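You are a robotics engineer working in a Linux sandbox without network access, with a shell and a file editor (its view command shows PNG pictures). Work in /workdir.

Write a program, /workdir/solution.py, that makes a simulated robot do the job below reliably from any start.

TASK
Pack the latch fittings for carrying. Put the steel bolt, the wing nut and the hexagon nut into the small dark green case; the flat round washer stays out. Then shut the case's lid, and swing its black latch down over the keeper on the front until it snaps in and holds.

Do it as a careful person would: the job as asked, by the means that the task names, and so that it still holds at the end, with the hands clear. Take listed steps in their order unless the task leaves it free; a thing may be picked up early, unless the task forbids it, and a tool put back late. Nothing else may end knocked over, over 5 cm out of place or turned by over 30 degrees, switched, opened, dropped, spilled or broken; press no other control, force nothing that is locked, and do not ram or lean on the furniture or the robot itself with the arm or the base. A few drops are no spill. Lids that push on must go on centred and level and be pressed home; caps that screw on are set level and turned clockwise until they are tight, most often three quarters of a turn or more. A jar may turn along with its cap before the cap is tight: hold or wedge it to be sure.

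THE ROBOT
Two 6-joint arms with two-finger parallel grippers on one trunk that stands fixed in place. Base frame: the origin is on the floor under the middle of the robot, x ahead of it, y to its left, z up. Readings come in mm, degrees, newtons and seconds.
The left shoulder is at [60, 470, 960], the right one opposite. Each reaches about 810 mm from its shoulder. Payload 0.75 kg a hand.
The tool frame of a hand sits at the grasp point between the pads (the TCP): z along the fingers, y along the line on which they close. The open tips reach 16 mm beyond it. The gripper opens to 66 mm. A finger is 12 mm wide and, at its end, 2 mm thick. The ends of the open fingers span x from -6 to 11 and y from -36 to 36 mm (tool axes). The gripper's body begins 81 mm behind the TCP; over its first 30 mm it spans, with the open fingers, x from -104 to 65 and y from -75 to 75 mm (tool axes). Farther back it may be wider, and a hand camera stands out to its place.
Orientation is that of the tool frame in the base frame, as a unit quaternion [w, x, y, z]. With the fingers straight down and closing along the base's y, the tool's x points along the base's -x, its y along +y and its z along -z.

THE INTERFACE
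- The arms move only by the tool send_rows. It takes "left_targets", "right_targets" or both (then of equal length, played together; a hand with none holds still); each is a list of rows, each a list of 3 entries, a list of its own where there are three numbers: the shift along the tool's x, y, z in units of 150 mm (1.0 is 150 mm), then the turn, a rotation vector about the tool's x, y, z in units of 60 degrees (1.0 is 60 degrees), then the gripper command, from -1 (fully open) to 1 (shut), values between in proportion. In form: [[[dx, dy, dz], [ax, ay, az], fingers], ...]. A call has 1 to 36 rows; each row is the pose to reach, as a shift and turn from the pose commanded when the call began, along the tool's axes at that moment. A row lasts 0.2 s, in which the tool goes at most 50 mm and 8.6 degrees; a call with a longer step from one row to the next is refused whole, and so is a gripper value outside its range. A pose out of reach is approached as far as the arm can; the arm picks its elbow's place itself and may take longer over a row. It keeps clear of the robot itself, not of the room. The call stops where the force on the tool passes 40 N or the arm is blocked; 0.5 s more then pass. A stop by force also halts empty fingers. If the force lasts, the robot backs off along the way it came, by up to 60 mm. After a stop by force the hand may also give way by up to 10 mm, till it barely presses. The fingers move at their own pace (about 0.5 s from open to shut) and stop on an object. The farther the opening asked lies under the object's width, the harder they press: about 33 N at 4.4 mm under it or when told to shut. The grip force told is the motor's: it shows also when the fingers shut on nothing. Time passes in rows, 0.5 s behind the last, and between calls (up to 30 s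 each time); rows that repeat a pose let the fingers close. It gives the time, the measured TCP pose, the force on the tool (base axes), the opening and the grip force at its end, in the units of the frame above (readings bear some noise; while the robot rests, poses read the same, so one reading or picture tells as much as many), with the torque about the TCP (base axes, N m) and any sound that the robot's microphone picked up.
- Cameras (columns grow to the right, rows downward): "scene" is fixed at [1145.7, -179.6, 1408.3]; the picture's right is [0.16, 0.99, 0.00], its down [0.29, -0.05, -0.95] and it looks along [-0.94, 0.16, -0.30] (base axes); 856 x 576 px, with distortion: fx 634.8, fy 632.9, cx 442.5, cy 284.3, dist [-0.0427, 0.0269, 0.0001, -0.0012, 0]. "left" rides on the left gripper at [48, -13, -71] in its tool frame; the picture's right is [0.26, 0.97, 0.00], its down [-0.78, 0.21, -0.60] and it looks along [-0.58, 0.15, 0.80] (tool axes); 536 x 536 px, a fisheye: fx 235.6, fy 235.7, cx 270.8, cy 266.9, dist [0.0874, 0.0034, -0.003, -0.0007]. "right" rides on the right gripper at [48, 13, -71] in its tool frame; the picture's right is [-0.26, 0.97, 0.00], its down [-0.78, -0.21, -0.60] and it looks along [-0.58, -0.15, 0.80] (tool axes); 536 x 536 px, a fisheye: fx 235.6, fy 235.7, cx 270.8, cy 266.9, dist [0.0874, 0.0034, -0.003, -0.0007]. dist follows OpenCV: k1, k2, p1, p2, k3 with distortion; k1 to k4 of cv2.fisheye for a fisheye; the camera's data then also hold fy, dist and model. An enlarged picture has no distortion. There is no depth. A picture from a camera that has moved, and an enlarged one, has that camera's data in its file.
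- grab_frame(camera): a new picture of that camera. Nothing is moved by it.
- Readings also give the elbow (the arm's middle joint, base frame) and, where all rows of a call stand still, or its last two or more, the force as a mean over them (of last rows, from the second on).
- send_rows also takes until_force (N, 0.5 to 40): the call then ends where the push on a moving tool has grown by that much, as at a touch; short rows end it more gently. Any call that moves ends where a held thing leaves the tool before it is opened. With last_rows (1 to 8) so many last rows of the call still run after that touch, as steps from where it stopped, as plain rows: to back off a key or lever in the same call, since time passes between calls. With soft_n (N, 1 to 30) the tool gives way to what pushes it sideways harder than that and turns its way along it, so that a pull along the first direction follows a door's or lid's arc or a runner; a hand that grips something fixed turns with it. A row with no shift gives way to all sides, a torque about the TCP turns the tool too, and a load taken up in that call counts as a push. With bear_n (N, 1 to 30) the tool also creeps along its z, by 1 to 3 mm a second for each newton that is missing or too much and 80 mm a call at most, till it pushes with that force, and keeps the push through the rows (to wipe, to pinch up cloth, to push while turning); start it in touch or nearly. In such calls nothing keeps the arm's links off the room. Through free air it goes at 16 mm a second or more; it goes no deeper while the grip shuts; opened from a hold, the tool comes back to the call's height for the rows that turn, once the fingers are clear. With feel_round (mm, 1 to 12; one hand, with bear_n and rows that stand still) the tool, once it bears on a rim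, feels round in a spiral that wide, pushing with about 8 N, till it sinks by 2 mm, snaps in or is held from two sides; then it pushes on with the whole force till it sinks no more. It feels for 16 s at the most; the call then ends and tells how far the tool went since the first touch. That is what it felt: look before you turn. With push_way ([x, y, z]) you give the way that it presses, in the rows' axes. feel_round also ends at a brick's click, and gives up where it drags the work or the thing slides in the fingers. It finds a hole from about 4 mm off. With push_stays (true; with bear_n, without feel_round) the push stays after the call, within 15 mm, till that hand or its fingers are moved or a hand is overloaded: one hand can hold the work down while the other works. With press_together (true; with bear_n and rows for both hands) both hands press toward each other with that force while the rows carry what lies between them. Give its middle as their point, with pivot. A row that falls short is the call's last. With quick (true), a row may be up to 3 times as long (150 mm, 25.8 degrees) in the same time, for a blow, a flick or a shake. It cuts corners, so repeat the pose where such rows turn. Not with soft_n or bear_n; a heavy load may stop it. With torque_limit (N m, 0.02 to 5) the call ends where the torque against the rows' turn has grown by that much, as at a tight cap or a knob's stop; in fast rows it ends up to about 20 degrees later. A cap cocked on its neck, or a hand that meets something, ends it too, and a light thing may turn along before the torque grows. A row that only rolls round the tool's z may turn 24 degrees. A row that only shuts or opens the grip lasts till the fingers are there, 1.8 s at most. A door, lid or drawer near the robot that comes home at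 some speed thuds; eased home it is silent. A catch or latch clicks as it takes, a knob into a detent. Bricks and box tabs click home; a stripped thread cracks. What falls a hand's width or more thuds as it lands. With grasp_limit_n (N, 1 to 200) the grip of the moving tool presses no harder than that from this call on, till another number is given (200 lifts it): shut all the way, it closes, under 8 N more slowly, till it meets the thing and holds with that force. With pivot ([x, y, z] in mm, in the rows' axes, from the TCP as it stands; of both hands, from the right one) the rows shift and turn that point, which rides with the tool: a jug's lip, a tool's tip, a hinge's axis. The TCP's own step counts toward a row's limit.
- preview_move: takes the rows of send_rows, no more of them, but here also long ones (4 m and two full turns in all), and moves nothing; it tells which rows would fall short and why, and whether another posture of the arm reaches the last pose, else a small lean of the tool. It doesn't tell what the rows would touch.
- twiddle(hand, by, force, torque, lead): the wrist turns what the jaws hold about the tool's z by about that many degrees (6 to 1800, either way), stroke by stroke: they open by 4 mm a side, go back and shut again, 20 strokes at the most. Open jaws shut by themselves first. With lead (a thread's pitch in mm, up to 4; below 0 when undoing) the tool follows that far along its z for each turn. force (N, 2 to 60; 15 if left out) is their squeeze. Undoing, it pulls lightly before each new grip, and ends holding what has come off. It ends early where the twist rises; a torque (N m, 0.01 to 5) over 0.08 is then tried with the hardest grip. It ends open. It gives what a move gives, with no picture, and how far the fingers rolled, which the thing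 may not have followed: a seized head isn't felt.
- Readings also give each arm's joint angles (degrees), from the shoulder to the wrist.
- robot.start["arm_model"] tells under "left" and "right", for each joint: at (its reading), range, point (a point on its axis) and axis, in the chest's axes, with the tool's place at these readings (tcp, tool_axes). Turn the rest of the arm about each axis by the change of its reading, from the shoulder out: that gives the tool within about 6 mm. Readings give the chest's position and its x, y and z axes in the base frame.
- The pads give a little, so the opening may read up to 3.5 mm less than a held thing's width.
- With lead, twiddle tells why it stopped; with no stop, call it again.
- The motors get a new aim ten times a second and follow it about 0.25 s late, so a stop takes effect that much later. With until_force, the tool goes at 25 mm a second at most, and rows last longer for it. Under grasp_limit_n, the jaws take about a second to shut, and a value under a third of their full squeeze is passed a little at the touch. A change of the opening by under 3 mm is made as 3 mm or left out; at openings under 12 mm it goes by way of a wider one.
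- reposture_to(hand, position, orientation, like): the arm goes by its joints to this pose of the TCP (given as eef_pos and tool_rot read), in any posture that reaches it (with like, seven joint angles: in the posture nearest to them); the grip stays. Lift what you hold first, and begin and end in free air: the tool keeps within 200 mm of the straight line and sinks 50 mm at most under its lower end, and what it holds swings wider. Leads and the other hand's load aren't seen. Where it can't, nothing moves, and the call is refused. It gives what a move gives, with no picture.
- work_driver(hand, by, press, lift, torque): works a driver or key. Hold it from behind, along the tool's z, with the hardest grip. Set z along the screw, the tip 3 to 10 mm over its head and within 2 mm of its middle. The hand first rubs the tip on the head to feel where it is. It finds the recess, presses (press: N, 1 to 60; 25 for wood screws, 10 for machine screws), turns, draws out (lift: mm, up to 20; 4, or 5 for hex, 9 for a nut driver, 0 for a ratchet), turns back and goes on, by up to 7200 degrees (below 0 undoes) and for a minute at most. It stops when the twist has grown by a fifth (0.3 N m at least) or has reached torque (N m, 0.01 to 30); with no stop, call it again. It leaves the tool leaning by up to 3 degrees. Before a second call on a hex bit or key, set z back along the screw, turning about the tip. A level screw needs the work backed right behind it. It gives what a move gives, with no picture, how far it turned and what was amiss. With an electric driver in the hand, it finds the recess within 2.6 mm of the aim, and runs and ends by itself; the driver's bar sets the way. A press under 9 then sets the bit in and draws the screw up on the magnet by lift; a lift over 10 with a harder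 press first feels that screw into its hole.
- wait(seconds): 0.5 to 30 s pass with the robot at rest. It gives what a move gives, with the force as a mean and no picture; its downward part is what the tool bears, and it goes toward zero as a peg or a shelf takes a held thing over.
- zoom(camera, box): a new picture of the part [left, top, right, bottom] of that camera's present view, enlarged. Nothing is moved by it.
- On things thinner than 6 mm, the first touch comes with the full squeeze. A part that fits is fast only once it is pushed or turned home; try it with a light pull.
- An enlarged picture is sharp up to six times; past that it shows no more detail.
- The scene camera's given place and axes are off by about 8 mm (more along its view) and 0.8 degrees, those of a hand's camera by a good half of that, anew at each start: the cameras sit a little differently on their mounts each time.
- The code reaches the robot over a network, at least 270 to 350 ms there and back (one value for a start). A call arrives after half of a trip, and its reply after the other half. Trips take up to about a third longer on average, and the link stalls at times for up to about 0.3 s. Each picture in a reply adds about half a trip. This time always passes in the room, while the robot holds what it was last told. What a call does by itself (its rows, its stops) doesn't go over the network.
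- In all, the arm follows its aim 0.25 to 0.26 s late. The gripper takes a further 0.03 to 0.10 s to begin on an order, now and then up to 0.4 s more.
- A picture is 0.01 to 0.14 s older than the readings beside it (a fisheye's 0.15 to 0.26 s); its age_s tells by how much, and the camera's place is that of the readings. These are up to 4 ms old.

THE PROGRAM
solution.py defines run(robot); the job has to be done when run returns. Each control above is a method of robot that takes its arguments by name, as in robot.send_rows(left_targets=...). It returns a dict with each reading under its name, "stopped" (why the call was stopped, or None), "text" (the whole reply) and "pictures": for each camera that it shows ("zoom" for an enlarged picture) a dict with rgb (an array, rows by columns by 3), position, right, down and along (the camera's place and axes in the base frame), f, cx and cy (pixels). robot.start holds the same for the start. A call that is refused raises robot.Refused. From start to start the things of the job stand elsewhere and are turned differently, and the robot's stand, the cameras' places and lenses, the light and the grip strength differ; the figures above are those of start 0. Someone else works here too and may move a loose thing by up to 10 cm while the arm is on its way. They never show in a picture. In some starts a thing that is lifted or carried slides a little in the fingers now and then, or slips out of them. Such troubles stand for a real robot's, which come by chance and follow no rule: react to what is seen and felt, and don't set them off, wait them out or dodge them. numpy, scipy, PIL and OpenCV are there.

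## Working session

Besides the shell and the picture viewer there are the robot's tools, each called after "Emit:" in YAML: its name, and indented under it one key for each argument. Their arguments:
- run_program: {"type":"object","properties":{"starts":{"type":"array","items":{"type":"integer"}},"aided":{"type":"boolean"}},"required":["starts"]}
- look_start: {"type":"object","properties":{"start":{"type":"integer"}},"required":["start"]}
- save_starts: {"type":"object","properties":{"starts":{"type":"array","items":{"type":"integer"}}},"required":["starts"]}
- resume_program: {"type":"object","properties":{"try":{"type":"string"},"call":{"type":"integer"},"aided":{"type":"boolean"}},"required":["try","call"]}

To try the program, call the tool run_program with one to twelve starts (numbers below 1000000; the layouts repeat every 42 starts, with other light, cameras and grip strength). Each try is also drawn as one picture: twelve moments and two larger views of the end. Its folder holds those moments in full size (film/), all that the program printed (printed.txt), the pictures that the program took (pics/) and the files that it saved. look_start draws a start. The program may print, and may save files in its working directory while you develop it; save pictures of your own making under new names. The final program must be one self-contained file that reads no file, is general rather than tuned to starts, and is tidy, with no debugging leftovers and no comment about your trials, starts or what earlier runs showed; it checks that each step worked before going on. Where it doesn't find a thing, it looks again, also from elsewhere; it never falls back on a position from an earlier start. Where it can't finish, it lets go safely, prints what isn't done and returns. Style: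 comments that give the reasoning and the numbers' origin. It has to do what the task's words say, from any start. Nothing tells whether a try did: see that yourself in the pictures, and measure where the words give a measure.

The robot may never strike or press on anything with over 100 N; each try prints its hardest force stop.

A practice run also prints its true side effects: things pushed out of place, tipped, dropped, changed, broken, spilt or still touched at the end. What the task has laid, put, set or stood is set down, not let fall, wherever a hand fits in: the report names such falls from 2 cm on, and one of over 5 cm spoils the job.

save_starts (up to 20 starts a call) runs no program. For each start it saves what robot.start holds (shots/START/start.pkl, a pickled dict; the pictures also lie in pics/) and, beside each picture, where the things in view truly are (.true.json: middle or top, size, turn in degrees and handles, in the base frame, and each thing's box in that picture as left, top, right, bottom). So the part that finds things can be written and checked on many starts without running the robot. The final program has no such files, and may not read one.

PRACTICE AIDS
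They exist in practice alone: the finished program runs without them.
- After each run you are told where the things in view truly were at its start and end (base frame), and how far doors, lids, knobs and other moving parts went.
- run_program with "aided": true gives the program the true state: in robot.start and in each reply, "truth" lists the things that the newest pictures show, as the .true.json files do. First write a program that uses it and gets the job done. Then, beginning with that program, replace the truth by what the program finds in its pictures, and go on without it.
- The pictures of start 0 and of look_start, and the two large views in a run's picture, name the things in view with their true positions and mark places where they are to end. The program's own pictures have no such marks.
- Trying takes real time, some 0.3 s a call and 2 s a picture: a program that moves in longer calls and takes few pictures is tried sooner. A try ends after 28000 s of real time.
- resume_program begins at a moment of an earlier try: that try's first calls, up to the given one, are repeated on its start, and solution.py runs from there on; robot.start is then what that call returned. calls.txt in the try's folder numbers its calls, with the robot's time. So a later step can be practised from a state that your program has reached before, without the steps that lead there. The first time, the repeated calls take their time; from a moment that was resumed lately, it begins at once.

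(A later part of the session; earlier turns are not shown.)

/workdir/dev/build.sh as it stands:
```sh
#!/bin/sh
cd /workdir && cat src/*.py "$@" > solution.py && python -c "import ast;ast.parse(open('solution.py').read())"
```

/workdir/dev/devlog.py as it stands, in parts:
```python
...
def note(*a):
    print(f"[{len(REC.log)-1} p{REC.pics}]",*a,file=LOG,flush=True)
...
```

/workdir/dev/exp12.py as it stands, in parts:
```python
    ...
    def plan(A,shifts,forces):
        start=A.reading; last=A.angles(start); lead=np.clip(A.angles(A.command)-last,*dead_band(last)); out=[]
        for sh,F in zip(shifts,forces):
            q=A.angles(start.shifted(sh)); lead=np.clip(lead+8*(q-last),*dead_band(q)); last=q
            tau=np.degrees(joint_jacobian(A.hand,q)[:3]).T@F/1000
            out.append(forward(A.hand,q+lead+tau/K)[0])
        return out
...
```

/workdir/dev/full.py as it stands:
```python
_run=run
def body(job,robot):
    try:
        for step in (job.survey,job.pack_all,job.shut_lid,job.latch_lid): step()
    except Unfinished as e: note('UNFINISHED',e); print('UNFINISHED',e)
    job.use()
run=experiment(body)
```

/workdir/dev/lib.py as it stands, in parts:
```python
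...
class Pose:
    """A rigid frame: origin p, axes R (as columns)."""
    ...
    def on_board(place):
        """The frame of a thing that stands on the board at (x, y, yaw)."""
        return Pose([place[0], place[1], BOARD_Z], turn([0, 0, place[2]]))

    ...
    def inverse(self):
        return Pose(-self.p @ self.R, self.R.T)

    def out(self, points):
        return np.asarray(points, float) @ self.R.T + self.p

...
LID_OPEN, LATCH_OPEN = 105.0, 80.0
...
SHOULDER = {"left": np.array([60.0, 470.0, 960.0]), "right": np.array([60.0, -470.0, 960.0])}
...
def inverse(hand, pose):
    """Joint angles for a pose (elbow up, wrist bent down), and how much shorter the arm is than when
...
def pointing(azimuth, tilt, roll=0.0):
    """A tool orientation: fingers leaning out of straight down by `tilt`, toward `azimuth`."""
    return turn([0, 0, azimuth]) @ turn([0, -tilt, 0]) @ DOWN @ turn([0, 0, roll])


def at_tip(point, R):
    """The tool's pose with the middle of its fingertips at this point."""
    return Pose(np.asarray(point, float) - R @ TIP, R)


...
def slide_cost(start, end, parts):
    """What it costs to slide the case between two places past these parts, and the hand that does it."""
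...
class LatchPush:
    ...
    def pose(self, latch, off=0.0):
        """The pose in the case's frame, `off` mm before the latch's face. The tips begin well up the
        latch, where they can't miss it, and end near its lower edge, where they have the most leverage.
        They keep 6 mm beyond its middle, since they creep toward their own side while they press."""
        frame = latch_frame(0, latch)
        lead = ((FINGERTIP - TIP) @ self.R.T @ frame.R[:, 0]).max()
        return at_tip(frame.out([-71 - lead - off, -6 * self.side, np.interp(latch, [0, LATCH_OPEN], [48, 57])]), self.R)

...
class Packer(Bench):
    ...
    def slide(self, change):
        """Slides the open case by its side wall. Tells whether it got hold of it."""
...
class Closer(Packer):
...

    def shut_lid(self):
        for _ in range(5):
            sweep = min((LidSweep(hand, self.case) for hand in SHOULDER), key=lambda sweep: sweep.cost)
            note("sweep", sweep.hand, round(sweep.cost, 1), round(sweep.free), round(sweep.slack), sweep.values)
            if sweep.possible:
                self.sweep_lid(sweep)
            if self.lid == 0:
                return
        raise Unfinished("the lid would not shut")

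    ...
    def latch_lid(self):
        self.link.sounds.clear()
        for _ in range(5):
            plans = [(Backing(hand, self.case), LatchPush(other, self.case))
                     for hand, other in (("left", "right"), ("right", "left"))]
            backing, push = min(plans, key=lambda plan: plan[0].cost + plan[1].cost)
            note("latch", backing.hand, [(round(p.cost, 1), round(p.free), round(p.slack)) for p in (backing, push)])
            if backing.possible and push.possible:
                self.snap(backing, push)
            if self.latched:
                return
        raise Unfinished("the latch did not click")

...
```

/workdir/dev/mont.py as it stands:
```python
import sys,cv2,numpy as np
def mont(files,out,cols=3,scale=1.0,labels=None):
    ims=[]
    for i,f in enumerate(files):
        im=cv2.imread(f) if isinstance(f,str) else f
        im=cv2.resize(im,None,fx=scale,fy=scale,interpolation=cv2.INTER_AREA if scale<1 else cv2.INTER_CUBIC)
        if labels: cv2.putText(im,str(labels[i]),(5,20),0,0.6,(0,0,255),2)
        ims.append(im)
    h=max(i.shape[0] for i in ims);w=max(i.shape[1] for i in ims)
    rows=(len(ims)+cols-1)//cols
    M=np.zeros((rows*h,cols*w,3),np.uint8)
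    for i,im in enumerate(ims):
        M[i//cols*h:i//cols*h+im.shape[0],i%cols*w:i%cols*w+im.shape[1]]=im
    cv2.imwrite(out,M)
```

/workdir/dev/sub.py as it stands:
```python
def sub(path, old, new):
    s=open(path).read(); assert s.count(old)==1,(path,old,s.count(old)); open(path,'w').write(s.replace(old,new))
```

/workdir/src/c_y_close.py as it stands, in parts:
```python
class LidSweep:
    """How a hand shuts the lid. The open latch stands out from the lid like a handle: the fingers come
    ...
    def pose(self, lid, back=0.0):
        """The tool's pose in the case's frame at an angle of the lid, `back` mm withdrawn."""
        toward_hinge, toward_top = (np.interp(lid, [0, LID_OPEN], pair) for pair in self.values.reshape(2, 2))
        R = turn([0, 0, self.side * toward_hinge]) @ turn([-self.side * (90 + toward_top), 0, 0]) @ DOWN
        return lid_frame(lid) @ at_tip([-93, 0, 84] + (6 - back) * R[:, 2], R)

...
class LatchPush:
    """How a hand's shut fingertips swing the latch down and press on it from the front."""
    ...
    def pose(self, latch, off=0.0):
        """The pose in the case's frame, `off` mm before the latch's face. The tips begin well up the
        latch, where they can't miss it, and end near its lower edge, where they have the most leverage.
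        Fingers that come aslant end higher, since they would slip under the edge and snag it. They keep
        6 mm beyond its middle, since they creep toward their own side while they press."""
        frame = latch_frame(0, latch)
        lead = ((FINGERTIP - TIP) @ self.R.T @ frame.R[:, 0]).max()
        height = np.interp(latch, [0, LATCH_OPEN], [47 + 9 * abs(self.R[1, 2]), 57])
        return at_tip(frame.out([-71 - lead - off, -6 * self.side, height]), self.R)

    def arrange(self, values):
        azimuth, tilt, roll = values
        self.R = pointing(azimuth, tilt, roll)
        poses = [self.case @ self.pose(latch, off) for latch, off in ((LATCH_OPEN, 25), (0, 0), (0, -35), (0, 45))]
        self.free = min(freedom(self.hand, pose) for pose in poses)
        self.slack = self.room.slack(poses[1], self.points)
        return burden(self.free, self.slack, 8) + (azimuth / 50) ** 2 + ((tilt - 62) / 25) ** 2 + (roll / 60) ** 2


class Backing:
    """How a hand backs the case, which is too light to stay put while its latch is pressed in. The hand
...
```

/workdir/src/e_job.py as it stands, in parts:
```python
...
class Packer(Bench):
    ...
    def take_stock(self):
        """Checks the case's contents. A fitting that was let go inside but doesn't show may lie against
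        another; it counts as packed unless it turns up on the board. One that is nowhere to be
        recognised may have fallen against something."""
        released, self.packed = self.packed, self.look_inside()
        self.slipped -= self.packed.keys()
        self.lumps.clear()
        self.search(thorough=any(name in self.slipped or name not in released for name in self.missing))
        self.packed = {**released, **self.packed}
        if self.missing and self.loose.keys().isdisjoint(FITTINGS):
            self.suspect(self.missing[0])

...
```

```bash
cd /workdir && cat dev/t_sq2.py; python dev/t_sq2.py 056_start223 left 97 101;  python dev/t_sq2.py 056_start223 left 123 129; python dev/t_sq2.py 056_start223 left 149 153
```

```text
import sys,pickle,numpy as np
sys.path.insert(0,'/workdir/dev')
from lib import *
np.set_printoptions(precision=1,suppress=True,linewidth=220)
d='/workdir/runs/'+sys.argv[1]; h=sys.argv[2]
log=pickle.load(open(d+'/log.pkl','rb')); S=pickle.load(open(d+'/snaps.pkl','rb'))
for c in range(int(sys.argv[3]),int(sys.argv[4])):
    if log[c][0]!='send_rows' or h+'_targets' not in log[c][1]: continue
    o=log[c][2]; w,x,y,z=o[h+'_tool_rot']; rd=Pose(o[h+'_eef_pos'],Rotation.from_quat([x,y,z,w]).as_matrix())
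    B=Belief(); B.mean=np.array(S[c]['mean']); pose=rd.nudged(B.error(h,rd)); cmd=Pose(*S[c]['arms'][h]['command'])
    q=inverse(h,rd)[0]; lo,hi=dead_band(q)
    print(c,B.case.into(pose.out(TIP)),q,'lead',inverse(h,cmd)[0]-q,'band1',np.array([lo[1],hi[1]]),np.array(o[h+'_ft_force']))
98 [-92.7  -6.4  99.1] [-69.9  47.7  48.7  64.4  24.4 -82.1] lead [ 0.2 -3.2  0.7  0.8 -0.5 -1.5] band1 [-2.3 -0.4] [  7.8 -28.5  -5.1]
99 [-78.3  -7.   58.1] [-68.4  51.4  49.9  76.4  21.1 -94.5] lead [ 0.1 -0.3 -0.3 -0.5 -0.   0. ] band1 [-2.4 -0.4] [-4.6  7.5  5.9]
100 [-75.6  -4.1  55.1] [-68.1  51.2  50.7  77.4  21.  -95. ] lead [ 0.4 -3.3  0.5  0.2 -0.4 -0.6] band1 [-2.3 -0.4] [  7.8 -23.4 -10.4]
124 [-94.4  -4.8  87.2] [-68.5  44.9  55.5  68.7  21.2 -76.9] lead [ 0.3 -0.8 -0.9 -0.5  0.   0.4] band1 [-2.3 -0.3] [  2.2 -12.6  -2. ]
125 [-93.2  -6.5  96.5] [-68.5  44.8  54.3  67.9  21.3 -76.2] lead [ 0.1 -2.5 -1.  -0.4  0.5  0.2] band1 [-2.3 -0.3] [ 0.8  0.2 -6.1]
126 [-79.9  -8.   61.3] [-67.3  48.5  54.7  80.8  19.  -89.5] lead [ 0.3 -0.  -0.6 -0.  -0.2 -0.2] band1 [-2.3 -0.3] [-8.  19.1  5.8]
127 [-78.9  -4.3  61.6] [-67.   47.8  56.   82.4  18.8 -90.7] lead [ 0.4 -2.7 -0.2 -0.4 -0.3  0. ] band1 [-2.3 -0.3] [  8.7 -22.7  -8.7]
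128 [-73.1   1.4  61.6] [-66.4  47.3  56.8  82.2  18.4 -90.6] lead [ 1.  -2.4 -0.4  0.8  0.3 -1.1] band1 [-2.3 -0.3] [  5.8 -22.9  -3.8]
150 [-93.5  -6.8  99.3] [-69.6  43.9  55.6  71.9  26.6 -84.2] lead [ 0.5 -1.7  0.7 -0.2 -0.9 -0.7] band1 [-2.3 -0.3] [  4.8 -16.    0.4]
151 [-78.8  -7.   60.7] [-68.   47.4  56.8  82.8  23.8 -95.9] lead [ 0.5  0.  -0.3 -0.3 -0.7 -0.5] band1 [-2.3 -0.3] [-11.   19.7   4.3]
152 [-76.6  -4.6  61.2] [-67.7  47.1  57.2  82.5  23.6 -94.6] lead [ 0.4 -3.   0.7  1.2 -0.2 -2.1] band1 [-2.3 -0.3] [  7.2 -19.7  -7.7]
```

```bash
cd /workdir && python - <<'EOF'
import sys; sys.path.insert(0,'/workdir/dev')
from sub import sub
sub('src/c_y_close.py','''        Fingers that come aslant end higher, since they would slip under the edge and snag it. They keep
        6 mm beyond its middle, since they creep toward their own side while they press."""
''','''        They keep 6 mm beyond its middle, since they creep toward their own side while they press."""
''')
sub('src/c_y_close.py','''        height = np.interp(latch, [0, LATCH_OPEN], [47 + 9 * abs(self.R[1, 2]), 57])
        return at_tip(frame.out([-71 - lead - off, -6 * self.side, height]), self.R)
''','''        return at_tip(frame.out([-71 - lead - off, -6 * self.side, np.interp(latch, [0, LATCH_OPEN], [47, 57])]), self.R)
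''')
sub('src/c_y_close.py','''        azimuth, tilt, roll = values
        self.R = pointing(azimuth, tilt, roll)
''','''        azimuth, tilt, roll = values
        self.R, self.azimuth = pointing(azimuth, tilt, roll), azimuth
''')
sub('src/f_close.py','''    def shut_lid(self):
        for _ in range(5):
''','''    def latch_plan(self):
        """The backing and the push, with the hands in their easier roles."""
        plans = [(Backing(hand, self.case), LatchPush(other, self.case))
                 for hand, other in (("left", "right"), ("right", "left"))]
        return min(plans, key=lambda plan: plan[0].cost + plan[1].cost)

    def face_pusher(self):
        """A hand that meets the latch aslant has little force there and can snag it. So a case that
        stands far to one side is turned toward that hand while its wall can still be gripped: by about
        half of the 30 degrees allowed, and drawn nearer by as much as latching pushes it away."""
        for _ in range(3):
            azimuth, start = self.latch_plan()[1].azimuth, self.case_place
            change = np.array([-10, 0, 16 * np.sign(azimuth)]) - self.slid
            note("face", round(azimuth), change)
            if abs(azimuth) < 28 or slide_cost(start, start + change, self.loose.values())[0] > 5 or self.slide(change):
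                return

    def shut_lid(self):
        self.face_pusher()
        for _ in range(5):
''')
sub('src/f_close.py','''            plans = [(Backing(hand, self.case), LatchPush(other, self.case))
                     for hand, other in (("left", "right"), ("right", "left"))]
            backing, push = min(plans, key=lambda plan: plan[0].cost + plan[1].cost)
''','''            backing, push = self.latch_plan()
''')
EOF
cat src/*.py > dev/lib.py; cat > dev/t_face.py <<'EOF'
import sys; sys.path.insert(0,'/workdir/dev')
from lib import *
import time
np.set_printoptions(precision=0,suppress=True)
for place in ([475,-212,-2],[465,-212,-18],[465,-200,-18],[527,-88,-5],[500,-150,0],[490,-150,-16],[400,-250,0],[390,-250,-16],[450,180,0],[440,180,16]):
    case=Pose.on_board(place); t=time.time()
    plans=[(Backing(h,case),LatchPush(o,case)) for h,o in (("left","right"),("right","left"))]
    b,p=min(plans,key=lambda pl:pl[0].cost+pl[1].cost)
    sw=min((LidSweep(h,case) for h in SHOULDER),key=lambda s:s.cost)
    print(place,p.hand,'az',round(p.azimuth),'push',round(p.cost,1),round(p.free),'q4',round(inverse(p.hand,case@p.pose(0))[0][4]),'back',round(b.cost,1),round(b.free),'sweep',round(sw.cost,1),'slide',slide_cost(np.array(place,float),np.array(place)+[-10,0,16*np.sign(p.azimuth)],[]),round(time.time()-t,1))
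EOF
python dev/t_face.py; grep -c examine runs/056_start97/notes.txt;  grep -v "\] case" runs/056_start97/notes.txt | grep -v "examine.*\[\]$" | sed 's/array//g' | cut -c1-170 | head -50
```

```text
[475, -212, -2] left az -49 push 2.3 18 q4 18 back 0.2 35 sweep 0.3 slide (np.float64(0.3047828111680038), 'right') 10.0
[465, -212, -18] left az -29 push 1.0 26 q4 21 back 0.0 40 sweep 0.6 slide (np.float64(0.3047828111680038), 'right') 9.6
[465, -200, -18] left az -25 push 0.6 33 q4 26 back 0.0 40 sweep 0.6 slide (np.float64(0.3047828111680038), 'right') 9.8
[527, -88, -5] left az -13 push 0.1 39 q4 47 back 0.7 31 sweep 0.5 slide (np.float64(0.3047828111680038), 'right') 11.4
[500, -150, 0] left az -35 push 0.6 37 q4 32 back 0.1 37 sweep 0.3 slide (np.float64(0.3047828111680038), 'right') 11.8
[490, -150, -16] left az -16 push 0.1 39 q4 36 back 0.0 41 sweep 0.3 slide (np.float64(0.3047828111680038), 'right') 12.2
[400, -250, 0] left az -57 push 3.1 16 q4 18 back 0.3 32 sweep 0.9 slide (np.float64(0.3047828111680038), 'right') 14.1
[390, -250, -16] left az -38 push 1.3 25 q4 22 back 0.1 40 sweep 1.4 slide (np.float64(0.3047828111680038), 'right') 14.4
[450, 180, 0] right az 39 push 0.8 37 q4 33 back 0.1 35 sweep 0.3 slide (np.float64(0.3047828111680038), 'left') 11.9
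[440, 180, 16] right az 20 push 0.2 38 q4 36 back 0.0 44 sweep 0.8 slide (np.float64(0.3047828111680038), 'left') 13.4
78
[6 p4] examine right [349.5  74.5] [('nut', False, 3.6, ([348.1,  70.2,  15.3]), 21)]
[7 p5] examine right [ 445.5 -365. ] [('washer', False, 3.8, ([ 445.7, -360.5,   -2.2]), 15)]
[8 p6] examine right [265.5  68.5] [('bolt', False, 4.3, ([254.7,  77.8, 148.1]), 21)]
[13 p10] mount right [-4.1 -1.   1.8 -0.1 -0.4  0.2] 164 182
[17 p12] examine left [337.5  43. ] [('nut', False, 3.7, ([336.4,  59.3,  17.5]), 20)]
[18 p13] examine left [261.   41.5] [('bolt', False, 5.5, ([249. ,  52.3, 146.4]), 21)]
[19 p14] examine left [ 208.5 -336.5] [('wing nut', False, 4.5, ([ 211.6, -310.4,   20.6]), 30)]
[25 p19] mount left [ 2.5 -3.2  3.8  0.1 -0.3 -0.1] 181 182
[25 p19] grasp bolt right 0.0 [-33.6   6.1   4.5] 40 30
[28 p20] examine right [249.   52.3] [('bolt', False, 6.4, ([261.9,  69.7, 146.5]), 11)]
[30 p20]   touch 5 [ 1.3  3.3 -7.8] 8.3
[33 p20]   touch 5 [-0.   0.1 -0. ] 0.0
[35 p20] gripped bolt 8.3
[36 p20] placing 0.2 [38.3  6.9  6.4 99. ] [ 6.  15.1 -4.5]
[39 p21]    TRUE bolt [256.0, 72.0, 930.0] -> [484.0, -199.0, 1025.0] -8.0 9
[42 p21]   down [-0.6  0.6  1.1] 8.3
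[43 p21] packed bolt
[44 p21] grasp wing nut right 0.1 [20.9 12.9 -0.2] 37 30
[47 p22]    TRUE bolt [484.0, -199.0, 1025.0] -> [489.0, -196.0, 934.0] -7.0 0
[47 p22] examine right [ 211.6 -310.4] [('wing nut', False, 3.4, ([ 237.3, -278.6,   23.5]), 9)]
[47 p22] grasp wing nut right 0.0 [23.3  3.3 -0.2] 39 33
[49 p23] examine right [ 237.3 -278.6] [('wing nut', False, 5.8, ([ 237.6, -278.1,   24.7]), 9)]
[51 p23]   touch 5 [ 0.   0.3 -0.6] 0.6
[53 p23] gripped wing nut 11.6
[54 p23] placing 0.3 [36.7  6.8  6.7  5.6] [  6.8 -13.9 174.4]
[57 p24]    TRUE wing nut [242.0, -279.0, 931.0] -> [477.0, -226.0, 1025.0] 173.0 3
[58 p24]   down [ 0.3 -0.4  1.6] 11.6
[59 p24] packed wing nut
[60 p24] grasp nut right 0.1 [ 76.9 -17.3  -0.2] 39 30
[62 p25]    TRUE wing nut [477.0, -226.0, 1025.0] -> [482.0, -226.0, 935.0] 173.0 0
[62 p25] examine right [336.4  59.3] [('nut', False, 5.7, ([350.9,  60.5,  19.6]), 10)]
[64 p25]   touch 5 [-1.4  1.2 -3.5] 3.7
[66 p25] gripped nut 15.4
[67 p25] placing 1.2 [36.8  6.6  8.5 -5.5] [ 10.6  -9.8 113.2]
[69 p26]    TRUE nut [352.0, 60.0, 925.0] -> [482.0, -221.0, 1029.0] 59.0 30
[74 p26]   down [ 0.8 -0.4  4.7] 15.3
[75 p26] packed nut
[78 p27]    TRUE nut [482.0, -221.0, 1029.0] -> [487.0, -225.0, 941.0] 63.0 34
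[79 p28] inside [('bolt', False, 5.7, ([ 5. , 15.7])), ('nut', False, 4.2, ([  8.4, -13. ]))]
[89 p36] examine left [ 300. -461.] [('bolt', False, 4.2, ([ 302.1, -464. ,  349.4]), 11)]
[99 p44] grasp bolt right 0.0 [-10.5   7.4  -0.4] 39 32
[106 p49] inside [('bolt', False, 5.9, ([ 5.6, 17. ])), ('nut', False, 4.1, ([  9.5, -13.6]))]
[111 p52] examine left [ 357. -461.] [('bolt', False, 3.5, ([ 350.8, -461.7,  347.1]), 12)]
[112 p53] examine left [ 294. -461.] [('bolt', False, 3.9, ([ 304.8, -464.1,  346. ]), 11)]
[126 p65] grasp bolt right 0.0 [-14.    6.8  -0.7] 39 32
[134 p70] inside [('bolt', False, 5.7, ([ 5.9, 16.7])), ('nut', False, 3.7, ([ 10.2, -13.3]))]
[143 p76] examine left [ 321. -461.] [('bolt', False, 3.4, ([ 329.7, -456.2,  349.7]), 11)]
[154 p85] examine right [ 448.5 -362. ] [('washer', False, 4.0, ([ 449.6, -357.9,   -4.2]), 10)]
[154 p85] grasp bolt right 0.0 [-10.5   1.2  -0.1] 40 34
[161 p89] inside [('bolt', False, 5.9, ([ 5.6, 17.9])), ('nut', False, 4.0, ([  9.8, -13.6]))]
```

```bash
cd /workdir && python -c "
import sys; sys.path.insert(0,'dev')
from mont import mont
import glob
D='runs/056_start97/pics/'
allp=sorted(glob.glob(D+'*.png')); allp=[f for f in allp if 'scene' not in f and '/000_' not in f]
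print(len(allp))
fs=[allp[i-1] for i in (28,36,45,46,52,76)]
print(fs)
mont(fs,'dev/m0.png',3,0.6,[f[-12:] for f in fs])
"; sed -n '/^\[89 /,/^\[106 /p' runs/056_start97/notes.txt | sed 's/array//g' | cut -c1-150
```

```text
120
['runs/056_start97/pics/104_zoom.png', 'runs/056_start97/pics/116_zoom.png', 'runs/056_start97/pics/130_zoom.png', 'runs/056_start97/pics/131_right.png', 'runs/056_start97/pics/142_zoom.png', 'runs/056_start97/pics/179_zoom.png']
[89 p36] examine left [ 300. -461.] [('bolt', False, 4.2, ([ 302.1, -464. ,  349.4]), 11)]
[92 p37] case right 0 [(105.0, 321, 375)] (2, ([ 1.1, -0.5,  4.3,  0.1, -0.3, -0.1,  0.9,  1. , -0.2]))
[93 p38] examine right [ 501.  -393.5] []
[94 p39] examine right [ 375. -308.] []
[95 p40] examine right [366. 118.] []
[96 p41] examine right [ 621.  -480.5] []
[97 p42] examine right [ 628.5 -452. ] []
[98 p43] examine right [397.5 119.5] []
[99 p44] examine right [ 543.  -294.5] []
[99 p44] grasp bolt right 0.0 [-10.5   7.4  -0.4] 39 32
[101 p45] examine right [ 302.1 -464. ] []
[103 p47] examine right [ 378.  -312.5] []
[105 p48] case right 0 [(105.0, 158, 177)] (1, ([ 0.8,  2. , -3.5, -0.3,  0.5,  0. ,  0.4,  0.3, -0. ]))
[106 p49] inside [('bolt', False, 5.9, ([ 5.6, 17. ])), ('nut', False, 4.1, ([  9.5, -13.6]))]
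```

View /workdir/dev/m0.png

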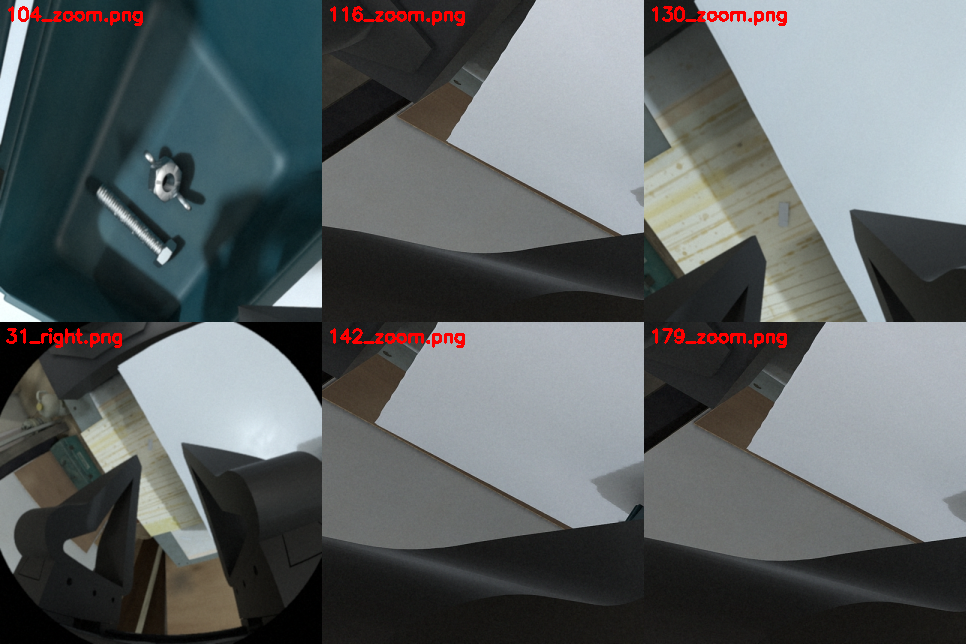

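```bash
cd /workdir && python - <<'EOF'
import sys; sys.path.insert(0,'/workdir/dev')
from sub import sub
sub('src/e_job.py','''        self.packed = {**released, **self.packed}
        if self.missing''','''        self.loose = {name: part for name, part in self.loose.items() if name not in self.packed}
        self.packed = {**released, **self.packed}
        if self.missing''')
EOF
dev/build.sh dev/devlog.py dev/full.py
```

```text
(no output)
```

Emit:
run_program:
  starts: [97,223,1021,265,307,349]
  aided: true

```text
start 97: the program ran to its end; ended at 457 s after 132 calls; force stops 0; side effects: none; picture: runs/057_start97/film.png
truly, at the start (base frame, mm): bolt middle [256.0, 72.0, 930.0], turned 147.0 degrees; small case middle [475.0, -212.0, 958.0], turned -92.0 degrees; wing nut middle [242.0, -279.0, 931.0], turned 27.0 degrees; nut middle [352.0, 60.0, 925.0], turned -42.0 degrees; small case lid middle [578.0, -216.0, 1054.0], turned to 105.0 degrees (shut 0.0, open 105.0); small case latch middle [596.0, -217.0, 1139.0], turned to 80.0 degrees (shut 0.0, open 80.0); glue spreader middle [525.0, 405.0, 1021.0], turned -65.0 degrees; cut-off glue bottle middle [525.0, 405.0, 885.0], turned -90.0 degrees; laminate chip middle [340.0, -515.0, 751.0], turned -30.0 degrees; used sanding disc middle [485.0, 255.0, 851.0], turned -90.0 degrees; grinder pad middle [485.0, 255.0, 844.0], turned to 0.0 degrees (shut 0.0, open 360.0); laminate chip middle [440.0, 425.0, 751.0], turned 30.0 degrees; laminate chip middle [425.0, 335.0, 751.0], turned -65.0 degrees; staple gun lever middle [523.0, 742.0, 878.0], turned to -0.0 degrees (shut 0.0, open 24.0)
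truly, at the end (base frame, mm): bolt middle [446.0, -214.0, 934.0], turned 155.0 degrees; small case middle [462.0, -202.0, 958.0], turned -106.0 degrees; wing nut middle [466.0, -188.0, 935.0], turned 155.0 degrees; nut middle [506.0, -218.0, 929.0], turned 29.0 degrees; small case lid middle [467.0, -203.0, 1015.0], turned to -0.0 degrees (shut 0.0, open 105.0); small case latch middle [397.0, -182.0, 987.0], turned to -0.0 degrees (shut 0.0, open 80.0); glue spreader middle [525.0, 405.0, 1021.0], turned -65.0 degrees; washer middle [450.0, -360.0, 922.0], turned -90.0 degrees; cut-off glue bottle middle [525.0, 405.0, 885.0], turned -90.0 degrees; laminate chip middle [340.0, -515.0, 751.0], turned -30.0 degrees; used sanding disc middle [485.0, 255.0, 851.0], turned -90.0 degrees; grinder pad middle [485.0, 255.0, 844.0], turned to 0.0 degrees (shut 0.0, open 360.0)
truly, parts that move: small case lid turns from 0 (shut) to 105 (open) degrees: 105 at the start, -0 to 105 on the way, -0 at the end; small case latch turns from 0 (shut) to 80 (open) degrees: 80 at the start, -0 to 80 on the way, -0 at the end; grinder pad turns from 0 (shut) to 360 (open) degrees: 0 at the start, 0 to 0 on the way, 0 at the end; staple gun lever turns from 0 (shut) to 24 (open) degrees: -0 at the start, -0 to -0 on the way, -0 at the end; grinder switch slides from 0 (shut) to 11 (open) mm: 0 at the start, 0 to 0 on the way, 0 at the end
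['bolt', 'wing nut', 'nut'] ['click'] 133 49 839

start 223: the program ran to its end; ended at 663 s after 186 calls; force stops 0; side effects: none; picture: runs/057_start223/film.png
truly, at the start (base frame, mm): bolt middle [256.0, 72.0, 930.0], turned 147.0 degrees; small case middle [475.0, -212.0, 958.0], turned -92.0 degrees; wing nut middle [242.0, -279.0, 931.0], turned 27.0 degrees; nut middle [352.0, 60.0, 925.0], turned -42.0 degrees; small case lid middle [578.0, -216.0, 1054.0], turned to 105.0 degrees (shut 0.0, open 105.0); small case latch middle [596.0, -217.0, 1139.0], turned to 80.0 degrees (shut 0.0, open 80.0); glue spreader middle [525.0, 405.0, 1021.0], turned -65.0 degrees; cut-off glue bottle middle [525.0, 405.0, 885.0], turned -90.0 degrees; laminate chip middle [340.0, -515.0, 751.0], turned -30.0 degrees; used sanding disc middle [485.0, 255.0, 851.0], turned -90.0 degrees; grinder pad middle [485.0, 255.0, 844.0], turned to 0.0 degrees (shut 0.0, open 360.0); laminate chip middle [440.0, 425.0, 751.0], turned 30.0 degrees; laminate chip middle [425.0, 335.0, 751.0], turned -65.0 degrees
truly, at the end (base frame, mm): small case middle [465.0, -203.0, 958.0], turned -105.0 degrees; small case lid middle [470.0, -204.0, 1015.0], turned to -0.0 degrees (shut 0.0, open 105.0); small case latch middle [399.0, -186.0, 987.0], turned to -0.0 degrees (shut 0.0, open 80.0); glue spreader middle [525.0, 405.0, 1021.0], turned -65.0 degrees; washer middle [450.0, -360.0, 922.0], turned -90.0 degrees; cut-off glue bottle middle [525.0, 405.0, 885.0], turned -90.0 degrees; laminate chip middle [340.0, -515.0, 751.0], turned -30.0 degrees; used sanding disc middle [485.0, 255.0, 851.0], turned -90.0 degrees; grinder pad middle [485.0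, 255.0, 844.0], turned to 0.0 degrees (shut 0.0, open 360.0); laminate chip middle [425.0, 335.0, 751.0], turned -65.0 degrees
truly, parts that move: small case lid turns from 0 (shut) to 105 (open) degrees: 105 at the start, -0 to 105 on the way, -0 at the end; small case latch turns from 0 (shut) to 80 (open) degrees: 80 at the start, -0 to 80 on the way, -0 at the end; grinder pad turns from 0 (shut) to 360 (open) degrees: 0 at the start, 0 to 0 on the way, 0 at the end; grinder switch slides from 0 (shut) to 11 (open) mm: 0 at the start, 0 to 0 on the way, 0 at the end
['bolt', 'wing nut', 'nut'] ['click'] 187 90 1207

start 1021: the program ran to its end; ended at 529 s after 165 calls; force stops 0; side effects: none; picture: runs/057_start1021/film.png
truly, at the start (base frame, mm): bolt middle [256.0, 72.0, 930.0], turned 147.0 degrees; small case middle [475.0, -212.0, 958.0], turned -92.0 degrees; wing nut middle [242.0, -279.0, 931.0], turned 27.0 degrees; nut middle [352.0, 60.0, 925.0], turned -42.0 degrees; small case lid middle [578.0, -216.0, 1054.0], turned to 105.0 degrees (shut 0.0, open 105.0); small case latch middle [596.0, -217.0, 1139.0], turned to 80.0 degrees (shut 0.0, open 80.0); glue spreader middle [525.0, 405.0, 1021.0], turned -65.0 degrees; washer middle [450.0, -360.0, 922.0], turned -90.0 degrees; cut-off glue bottle middle [525.0, 405.0, 885.0], turned -90.0 degrees; laminate chip middle [340.0, -515.0, 751.0], turned -30.0 degrees; used sanding disc middle [485.0, 255.0, 851.0], turned -90.0 degrees; grinder pad middle [485.0, 255.0, 844.0], turned to 0.0 degrees (shut 0.0, open 360.0); laminate chip middle [440.0, 425.0, 751.0], turned 30.0 degrees; laminate chip middle [425.0, 335.0, 751.0], turned -65.0 degrees; staple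 gun lever middle [523.0, 742.0, 878.0], turned to -0.0 degrees (shut 0.0, open 24.0)
truly, at the end (base frame, mm): small case middle [469.0, -200.0, 958.0], turned -109.0 degrees; small case lid middle [473.0, -201.0, 1015.0], turned to -0.0 degrees (shut 0.0, open 105.0); small case latch middle [404.0, -178.0, 987.0], turned to -0.0 degrees (shut 0.0, open 80.0); glue spreader middle [525.0, 405.0, 1021.0], turned -65.0 degrees; washer middle [450.0, -360.0, 922.0], turned -90.0 degrees; cut-off glue bottle middle [525.0, 405.0, 885.0], turned -90.0 degrees; laminate chip middle [340.0, -515.0, 751.0], turned -30.0 degrees; used sanding disc middle [485.0, 255.0, 851.0], turned -90.0 degrees; grinder pad middle [485.0, 255.0, 844.0], turned to 0.0 degrees (shut 0.0, open 360.0); laminate chip middle [440.0, 425.0, 751.0], turned 30.0 degrees; laminate chip middle [425.0, 335.0, 751.0], turned -65.0 degrees
truly, parts that move: small case lid turns from 0 (shut) to 105 (open) degrees: 105 at the start, -0 to 105 on the way, -0 at the end; small case latch turns from 0 (shut) to 80 (open) degrees: 80 at the start, -0 to 80 on the way, -0 at the end; grinder pad turns from 0 (shut) to 360 (open) degrees: 0 at the start, 0 to 0 on the way, 0 at the end; staple gun lever turns from 0 (shut) to 24 (open) degrees: -0 at the start, -0 to -0 on the way, -0 at the end; grinder switch slides from 0 (shut) to 11 (open) mm: 0 at the start, 0 to 0 on the way, 0 at the end
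['bolt', 'wing nut', 'nut'] ['click'] 166 64 932

start 265: the program ran to its end; ended at 446 s after 139 calls; force stops 0; side effects: none; picture: runs/057_start265/film.png
truly, at the start (base frame, mm): bolt middle [256.0, 72.0, 930.0], turned 147.0 degrees; small case middle [475.0, -212.0, 958.0], turned -92.0 degrees; wing nut middle [242.0, -279.0, 931.0], turned 27.0 degrees; nut middle [352.0, 60.0, 925.0], turned -42.0 degrees; small case lid middle [578.0, -216.0, 1054.0], turned to 105.0 degrees (shut 0.0, open 105.0); small case latch middle [596.0, -217.0, 1139.0], turned to 80.0 degrees (shut 0.0, open 80.0); glue spreader middle [525.0, 405.0, 1021.0], turned -65.0 degrees; cut-off glue bottle middle [525.0, 405.0, 885.0], turned -90.0 degrees; laminate chip middle [340.0, -515.0, 751.0], turned -30.0 degrees; used sanding disc middle [485.0, 255.0, 851.0], turned -90.0 degrees; grinder pad middle [485.0, 255.0, 844.0], turned to 0.0 degrees (shut 0.0, open 360.0); laminate chip middle [440.0, 425.0, 751.0], turned 30.0 degrees; laminate chip middle [425.0, 335.0, 751.0], turned -65.0 degrees; staple gun lever middle [523.0, 742.0, 878.0], turned to -0.0 degrees (shut 0.0, open 24.0)
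truly, at the end (base frame, mm): bolt middle [487.0, -197.0, 934.0], turned -21.0 degrees; small case middle [467.0, -209.0, 958.0], turned -107.0 degrees; wing nut middle [475.0, -227.0, 935.0], turned 156.0 degrees; nut middle [448.0, -204.0, 929.0], turned 39.0 degrees; small case lid middle [472.0, -211.0, 1015.0], turned to -0.0 degrees (shut 0.0, open 105.0); small case latch middle [402.0, -189.0, 987.0], turned to -0.0 degrees (shut 0.0, open 80.0); glue spreader middle [525.0, 405.0, 1021.0], turned -65.0 degrees; washer middle [450.0, -360.0, 922.0], turned -90.0 degrees; cut-off glue bottle middle [525.0, 405.0, 885.0], turned -90.0 degrees; laminate chip middle [340.0, -515.0, 751.0], turned -30.0 degrees; used sanding disc middle [485.0, 255.0, 851.0], turned -90.0 degrees
truly, parts that move: small case lid turns from 0 (shut) to 105 (open) degrees: 105 at the start, -0 to 105 on the way, -0 at the end; small case latch turns from 0 (shut) to 80 (open) degrees: 80 at the start, -0 to 80 on the way, -0 at the end; grinder pad turns from 0 (shut) to 360 (open) degrees: 0 at the start, 0 to 0 on the way, 0 at the end; staple gun lever turns from 0 (shut) to 24 (open) degrees: -0 at the start, -0 to -0 on the way, -0 at the end; grinder switch slides from 0 (shut) to 11 (open) mm: 0 at the start, 0 to 0 on the way, 0 at the end
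['bolt', 'wing nut', 'nut'] ['click'] 140 47 796

start 307: the program ran to its end; ended at 513 s after 160 calls; force stops 0; side effects: none; picture: runs/057_start307/film.png
truly, at the start (base frame, mm): bolt middle [256.0, 72.0, 930.0], turned 147.0 degrees; small case middle [475.0, -212.0, 958.0], turned -92.0 degrees; wing nut middle [242.0, -279.0, 931.0], turned 27.0 degrees; nut middle [352.0, 60.0, 925.0], turned -42.0 degrees; small case lid middle [578.0, -216.0, 1054.0], turned to 105.0 degrees (shut 0.0, open 105.0); small case latch middle [596.0, -217.0, 1139.0], turned to 80.0 degrees (shut 0.0, open 80.0); glue spreader middle [525.0, 405.0, 1021.0], turned -65.0 degrees; washer middle [450.0, -360.0, 922.0], turned -90.0 degrees; cut-off glue bottle middle [525.0, 405.0, 885.0], turned -90.0 degrees; laminate chip middle [340.0, -515.0, 751.0], turned -30.0 degrees; used sanding disc middle [485.0, 255.0, 851.0], turned -90.0 degrees; grinder pad middle [485.0, 255.0, 844.0], turned to 0.0 degrees (shut 0.0, open 360.0); laminate chip middle [440.0, 425.0, 751.0], turned 30.0 degrees; laminate chip middle [425.0, 335.0, 751.0], turned -65.0 degrees; staple gun lever middle [523.0, 742.0, 878.0], turned to -0.0 degrees (shut 0.0, open 24.0)
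truly, at the end (base frame, mm): bolt middle [478.0, -234.0, 934.0], turned -18.0 degrees; small case middle [468.0, -201.0, 958.0], turned -108.0 degrees; wing nut middle [467.0, -183.0, 935.0], turned 167.0 degrees; nut middle [480.0, -204.0, 929.0], turned 40.0 degrees; small case lid middle [472.0, -203.0, 1015.0], turned to -0.0 degrees (shut 0.0, open 105.0); small case latch middle [403.0, -180.0, 987.0], turned to -0.0 degrees (shut 0.0, open 80.0); glue spreader middle [525.0, 405.0, 1021.0], turned -65.0 degrees; washer middle [450.0, -360.0, 922.0], turned -90.0 degrees; cut-off glue bottle middle [525.0, 405.0, 885.0], turned -90.0 degrees; laminate chip middle [340.0, -515.0, 751.0], turned -30.0 degrees; used sanding disc middle [485.0, 255.0, 851.0], turned -90.0 degrees; grinder pad middle [485.0, 255.0, 844.0], turned to 0.0 degrees (shut 0.0, open 360.0); laminate chip middle [440.0, 425.0, 751.0], turned 30.0 degrees; laminate chip middle [425.0, 335.0, 751.0], turned -65.0 degrees; staple gun lever middle [523.0, 742.0, 878.0], turned to -0.0 degrees (shut 0.0, open 24.0)
truly, parts that move: small case lid turns from 0 (shut) to 105 (open) degrees: 105 at the start, -0 to 105 on the way, -0 at the end; small case latch turns from 0 (shut) to 80 (open) degrees: 80 at the start, -0 to 80 on the way, -0 at the end; grinder pad turns from 0 (shut) to 360 (open) degrees: 0 at the start, 0 to 0 on the way, 0 at the end; staple gun lever turns from 0 (shut) to 24 (open) degrees: -0 at the start, -0 to -0 on the way, -0 at the end; grinder switch slides from 0 (shut) to 11 (open) mm: 0 at the start, 0 to 0 on the way, 0 at the end
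['bolt', 'wing nut', 'nut'] ['click'] 161 46 904

start 349: the program ran to its end; ended at 484 s after 146 calls; force stops 0; side effects: none; picture: runs/057_start349/film.png
truly, at the start (base frame, mm): bolt middle [256.0, 72.0, 930.0], turned 147.0 degrees; small case middle [475.0, -212.0, 958.0], turned -92.0 degrees; wing nut middle [242.0, -279.0, 931.0], turned 27.0 degrees; nut middle [352.0, 60.0, 925.0], turned -42.0 degrees; small case lid middle [578.0, -216.0, 1054.0], turned to 105.0 degrees (shut 0.0, open 105.0); small case latch middle [596.0, -217.0, 1139.0], turned to 80.0 degrees (shut 0.0, open 80.0); glue spreader middle [525.0, 405.0, 1021.0], turned -65.0 degrees; cut-off glue bottle middle [525.0, 405.0, 885.0], turned -90.0 degrees; laminate chip middle [340.0, -515.0, 751.0], turned -30.0 degrees; used sanding disc middle [485.0, 255.0, 851.0], turned -90.0 degrees; grinder pad middle [485.0, 255.0, 844.0], turned to 0.0 degrees (shut 0.0, open 360.0); laminate chip middle [440.0, 425.0, 751.0], turned 30.0 degrees; laminate chip middle [425.0, 335.0, 751.0], turned -65.0 degrees; staple gun lever middle [523.0, 742.0, 878.0], turned to -0.0 degrees (shut 0.0, open 24.0)
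truly, at the end (base frame, mm): small case middle [470.0, -203.0, 958.0], turned -110.0 degrees; small case lid middle [475.0, -205.0, 1015.0], turned to -0.0 degrees (shut 0.0, open 105.0); small case latch middle [406.0, -179.0, 987.0], turned to -0.0 degrees (shut 0.0, open 80.0); glue spreader middle [525.0, 405.0, 1021.0], turned -65.0 degrees; washer middle [450.0, -360.0, 922.0], turned -90.0 degrees; cut-off glue bottle middle [525.0, 405.0, 885.0], turned -90.0 degrees; laminate chip middle [340.0, -515.0, 751.0], turned -30.0 degrees
truly, parts that move: small case lid turns from 0 (shut) to 105 (open) degrees: 105 at the start, -0 to 105 on the way, -0 at the end; small case latch turns from 0 (shut) to 80 (open) degrees: 80 at the start, -0 to 80 on the way, -0 at the end; grinder pad turns from 0 (shut) to 360 (open) degrees: 0 at the start, 0 to 0 on the way, 0 at the end; staple gun lever turns from 0 (shut) to 24 (open) degrees: -0 at the start, -0 to -0 on the way, -0 at the end; grinder switch slides from 0 (shut) to 11 (open) mm: 0 at the start, 0 to 0 on the way, 0 at the end
['bolt', 'wing nut', 'nut'] ['click'] 147 53 858
```

```bash
cd /workdir && python dev/verdict.py 057 && python dev/t_sq.py 057; grep -h "face\|wall\|slid\|released" runs/057_*/notes.txt | sed 's/array//g' | cut -c1-200
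```

```text
start1021 IN [(18, 16, 13), (-1, -22, 14), (46, -11, 8)] case moved 13 -17 washer 0 slides 1 drops 0 sweeps 1 latch 1 thud 0 exam 40 calls 166
start223 IN [(-8, -21, 13), (0, 13, 14), (46, 3, 8)] case moved 13 -13 washer 0 slides 1 drops 0 sweeps 1 latch 1 thud 0 exam 61 calls 187
start265 IN [(15, 17, 13), (12, -14, 14), (-19, 0, 8)] case moved 9 -15 washer 0 slides 1 drops 0 sweeps 1 latch 1 thud 0 exam 24 calls 140
start307 IN [(19, -28, 13), (-6, 16, 14), (12, 0, 8)] case moved 13 -16 washer 0 slides 1 drops 0 sweeps 1 latch 5 thud 0 exam 21 calls 161
start349 IN [(11, 17, 13), (13, -15, 14), (12, 2, 12)] case moved 10 -18 washer 0 slides 1 drops 0 sweeps 1 latch 1 thud 0 exam 31 calls 147
start97 IN [(-12, -15, 13), (0, 14, 14), (46, -3, 8)] case moved 16 -14 washer 0 slides 1 drops 0 sweeps 1 latch 1 thud 0 exam 28 calls 133
/057_start1021 l az -31 tilt 72 q4 19 F 31 n 7 z [46. 48. 47. 47. 47. 47. 46.] y [-2. 11.]
s/057_start223 l az -30 tilt 70 q4 20 F 36 n 8 z [46. 50. 52. 52. 51. 49. 48. 44.] y [-1. 11.]
s/057_start265 l az -31 tilt 71 q4 20 F 21 n 5 z [46. 51. 52. 51. 46.] y [-2. 12.]
s/057_start307 l az -31 tilt 70 q4 18 F 26 n 6 z [44. 50. 51. 49. 48. 44.] y [-4. 11.]
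s/057_start349 l az -31 tilt 72 q4 18 F 15 n 4 z [48. 47. 46. 46.] y [-2.  9.]
ns/057_start97 l az -32 tilt 70 q4 18 F 36 n 8 z [48. 52. 54. 53. 52. 52. 52. 49.] y [-5. 10.]
[122 p56] face -49 [-10.   0. -16.]
[127 p57] wall 3.2 [-10.   0. -16.] [-0.7 -1.2  0.4]
[131 p58] slid [-13.    0.6 -13.2]
[159 p64]   released (([-74.,  12.,  44.]), ([ 4., -7., -4.])) (([54., 14., 81.]), ([11.,  1.,  4.])) [469.0, -200.0, 958.0] -109.0 t0 lid -0.0 latch -0.0
[142 p82] face -49 [-10.   0. -16.]
[147 p83] wall 3.3 [-10.   0. -16.] [ 2.2 -2.2 -0.9]
[151 p84] slid [-14.1   2.  -13.6]
[181 p90]   released (([-77.,  12.,  39.]), ([-0., -1., -3.])) (([53., 14., 80.]), ([-0.,  1.,  2.])) [466.0, -203.0, 958.0] -105.0 t0 lid -0.0 latch -0.0
[97 p39] face -48 [-10.   0. -16.]
[102 p40] wall 3.1 [-10.   0. -16.] [ 1.7 -0.9  0.7]
[106 p41] slid [-14.9   0.4 -13.7]
[133 p47]   released (([-70.,  12.,  46.]), ([-2.,  5., -4.])) (([57.,  7., 81.]), ([-7.,  0.,  2.])) [468.0, -209.0, 958.0] -107.0 t0 lid -0.0 latch -0.0
[92 p32] face -48 [-10.   0. -16.]
[97 p33] wall 3.2 [-10.   0. -16.] [ 1.3 -2.6 -3. ]
[101 p34] slid [-14.   -0.7 -13.4]
[155 p46]   released (([-73.,  12.,  43.]), ([ 1., -2., -2.])) (([56.,  9., 80.]), ([-1.,  1.,  1.])) [468.0, -201.0, 958.0] -108.0 t0 lid -0.0 latch -0.0
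[104 p45] face -49 [-10.   0. -16.]
[111 p46] wall 3.2 [-10.   0. -16.] [ 1.2 -1.4 -1.1]
[115 p47] slid [-14.    0.8 -13.4]
[140 p53]   released (([-71.,  10.,  45.]), ([ 2., -5., -7.])) (([57.,  8., 84.]), ([-2.,  1.,  3.])) [471.0, -203.0, 958.0] -110.0 t0 lid -0.0 latch -0.0
[89 p41] face -49 [-10.   0. -16.]
[94 p42] wall 3.4 [-10.   0. -16.] [ 2.3 -3.7 -0.6]
[98 p43] slid [-16.6   0.5 -13.4]
[127 p49]   released (([-78.,  10.,  46.]), ([-7., 14.,  3.])) (([52., 10., 81.]), ([-12.,  -1.,   2.])) [463.0, -202.0, 958.0] -106.0 t0 lid -0.0 latch -0.0
```

```bash
cd /workdir && grep -A200 "\] latch " runs/057_start307/notes.txt | sed 's/array//g' | cut -c1-190 | head -40
```

```text
[112 p37] latch right [(0.0, 40, 6), (1.1, 25, 8)]
[114 p38] case right 0 [(0, 182, 273)] (1, ([ 0.2,  0.6, -1.7,  0.3, -0.5, -0. , -0. ,  0.2, -0.3]))
[118 p39] case left 0 [(0, 176, 230)] (15, ([-5.8, -9.3, -3.8,  0.3, -1. , -0.2,  3.3,  9.1, -0.7]))
[118 p39] case left 25 [(0, 186, 228)] (3, ([ 3.5, -0.1, -4.5,  0.3, -1.3,  0.7, 13.4, 20.8, -0.3]))
[122 p39] latch right [(0.0, 40, 6), (0.6, 32, 8)]
[124 p40] case right 0 [(0, 182, 262)] (13, ([  2.9,   8.5,  -0.9,   0.1,  -0.1,  -0.5, -10.1, -11.6,  -0.3]))
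[124 p40] case right 25 [(0, 183, 262)] (2, ([  0.4,   0.5,  -0.9,   0.1,  -0.1,   0. , -13.4, -20. ,   0.3]))
[124 p40] latch right [(0.0, 41, 6), (1.1, 25, 9)]
[126 p41] case right 0 [(0, 173, 274)] (0, ([-0.1,  0.2,  0.2,  0. , -0. ,  0.1,  0.4, -0.3,  0. ]))
[130 p42] case left 0 [(0, 176, 232)] (12, ([-7.6, -8.4, -0.5, -0. , -0.1, -0.3,  3.6,  9.5, -0.7]))
[130 p42] case left 25 [(0, 178, 233)] (1, ([-0.2, -0.3, -0.5,  0.1, -0.1,  0.1, 11.4, 18.4, -1.7]))
[134 p42] latch right [(0.0, 40, 6), (0.5, 32, 8)]
[136 p43] case right 0 [(0, 186, 272)] (14, ([ 2.7,  8.1,  0.8, -0.2,  0.2, -0.7, -7.6, -7.9,  0.8]))
[136 p43] case right 25 [(0, 180, 272)] (3, ([  0.3,   0.4,   0.9,  -0.2,   0.2,  -0. , -11.7, -16.4,   1.8]))
[136 p43] latch right [(0.0, 40, 6), (1.0, 26, 8)]
[138 p44] case right 0 [(0, 192, 275)] (0, ([-0.1,  0.2,  0.3, -0. ,  0. ,  0.1,  0.3, -0.4,  0.1]))
[144 p45] case left 0 [(0, 186, 233)] (10, ([-6.6, -7.4, -0. , -0. ,  0. , -0.2,  3.7,  8.7, -0.8]))
[146 p46] case left 0 [(0, 140, 174)] (4, ([ 0.2,  1.2,  2.2, -0.3,  0.2, -0.3,  0. , -0.6,  0.2]))
[149 p46]   squeeze 0 (([-78.,  -4.,  44.]), ([  7., -21.,  -8.])) (([58.,  3., 81.]), ([-9., -2.,  1.])) [465.0, -207.0, 958.0] -107.0 t0 lid -0.0 latch 5.7
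[150 p46]   squeeze 5 (([-75.,   1.,  50.]), ([  5., -19.,  -8.])) (([57.,  4., 80.]), ([-6., -4.,  2.])) [467.0, -207.0, 958.0] -107.0 t0 lid -0.0 latch 5.4
[151 p46]   squeeze 10 (([-74.,   3.,  51.]), ([  1., -20.,  -6.])) (([57.,  6., 80.]), ([ 2., -5.,  5.])) [468.0, -206.0, 958.0] -106.0 t0 lid -0.0 latch 4.9
[152 p46]   squeeze 15 (([-74.,   6.,  49.]), ([ -3., -19.,  -6.])) (([57.,  6., 80.]), ([ 5., -8.,  5.])) [468.0, -205.0, 958.0] -106.0 t0 lid -0.0 latch 4.4
[153 p46]   squeeze 21 (([-73.,   8.,  48.]), ([ -9., -14.,  -4.])) (([57.,  7., 80.]), ([ 8., -8.,  5.])) [469.0, -204.0, 958.0] -107.0 t0 lid -0.0 latch 3.8
[154 p46]    REPLY None ['heard: click']
[154 p46]   squeeze 26 (([-72.,  11.,  44.]), ([-15., -11.,  -3.])) (([56.,  9., 80.]), ([  8., -11.,   5.])) [469.0, -201.0, 958.0] -108.0 t0 lid -0.0 latch -0.0
[155 p46]   released (([-73.,  12.,  43.]), ([ 1., -2., -2.])) (([56.,  9., 80.]), ([-1.,  1.,  1.])) [468.0, -201.0, 958.0] -108.0 t0 lid -0.0 latch -0.0
```

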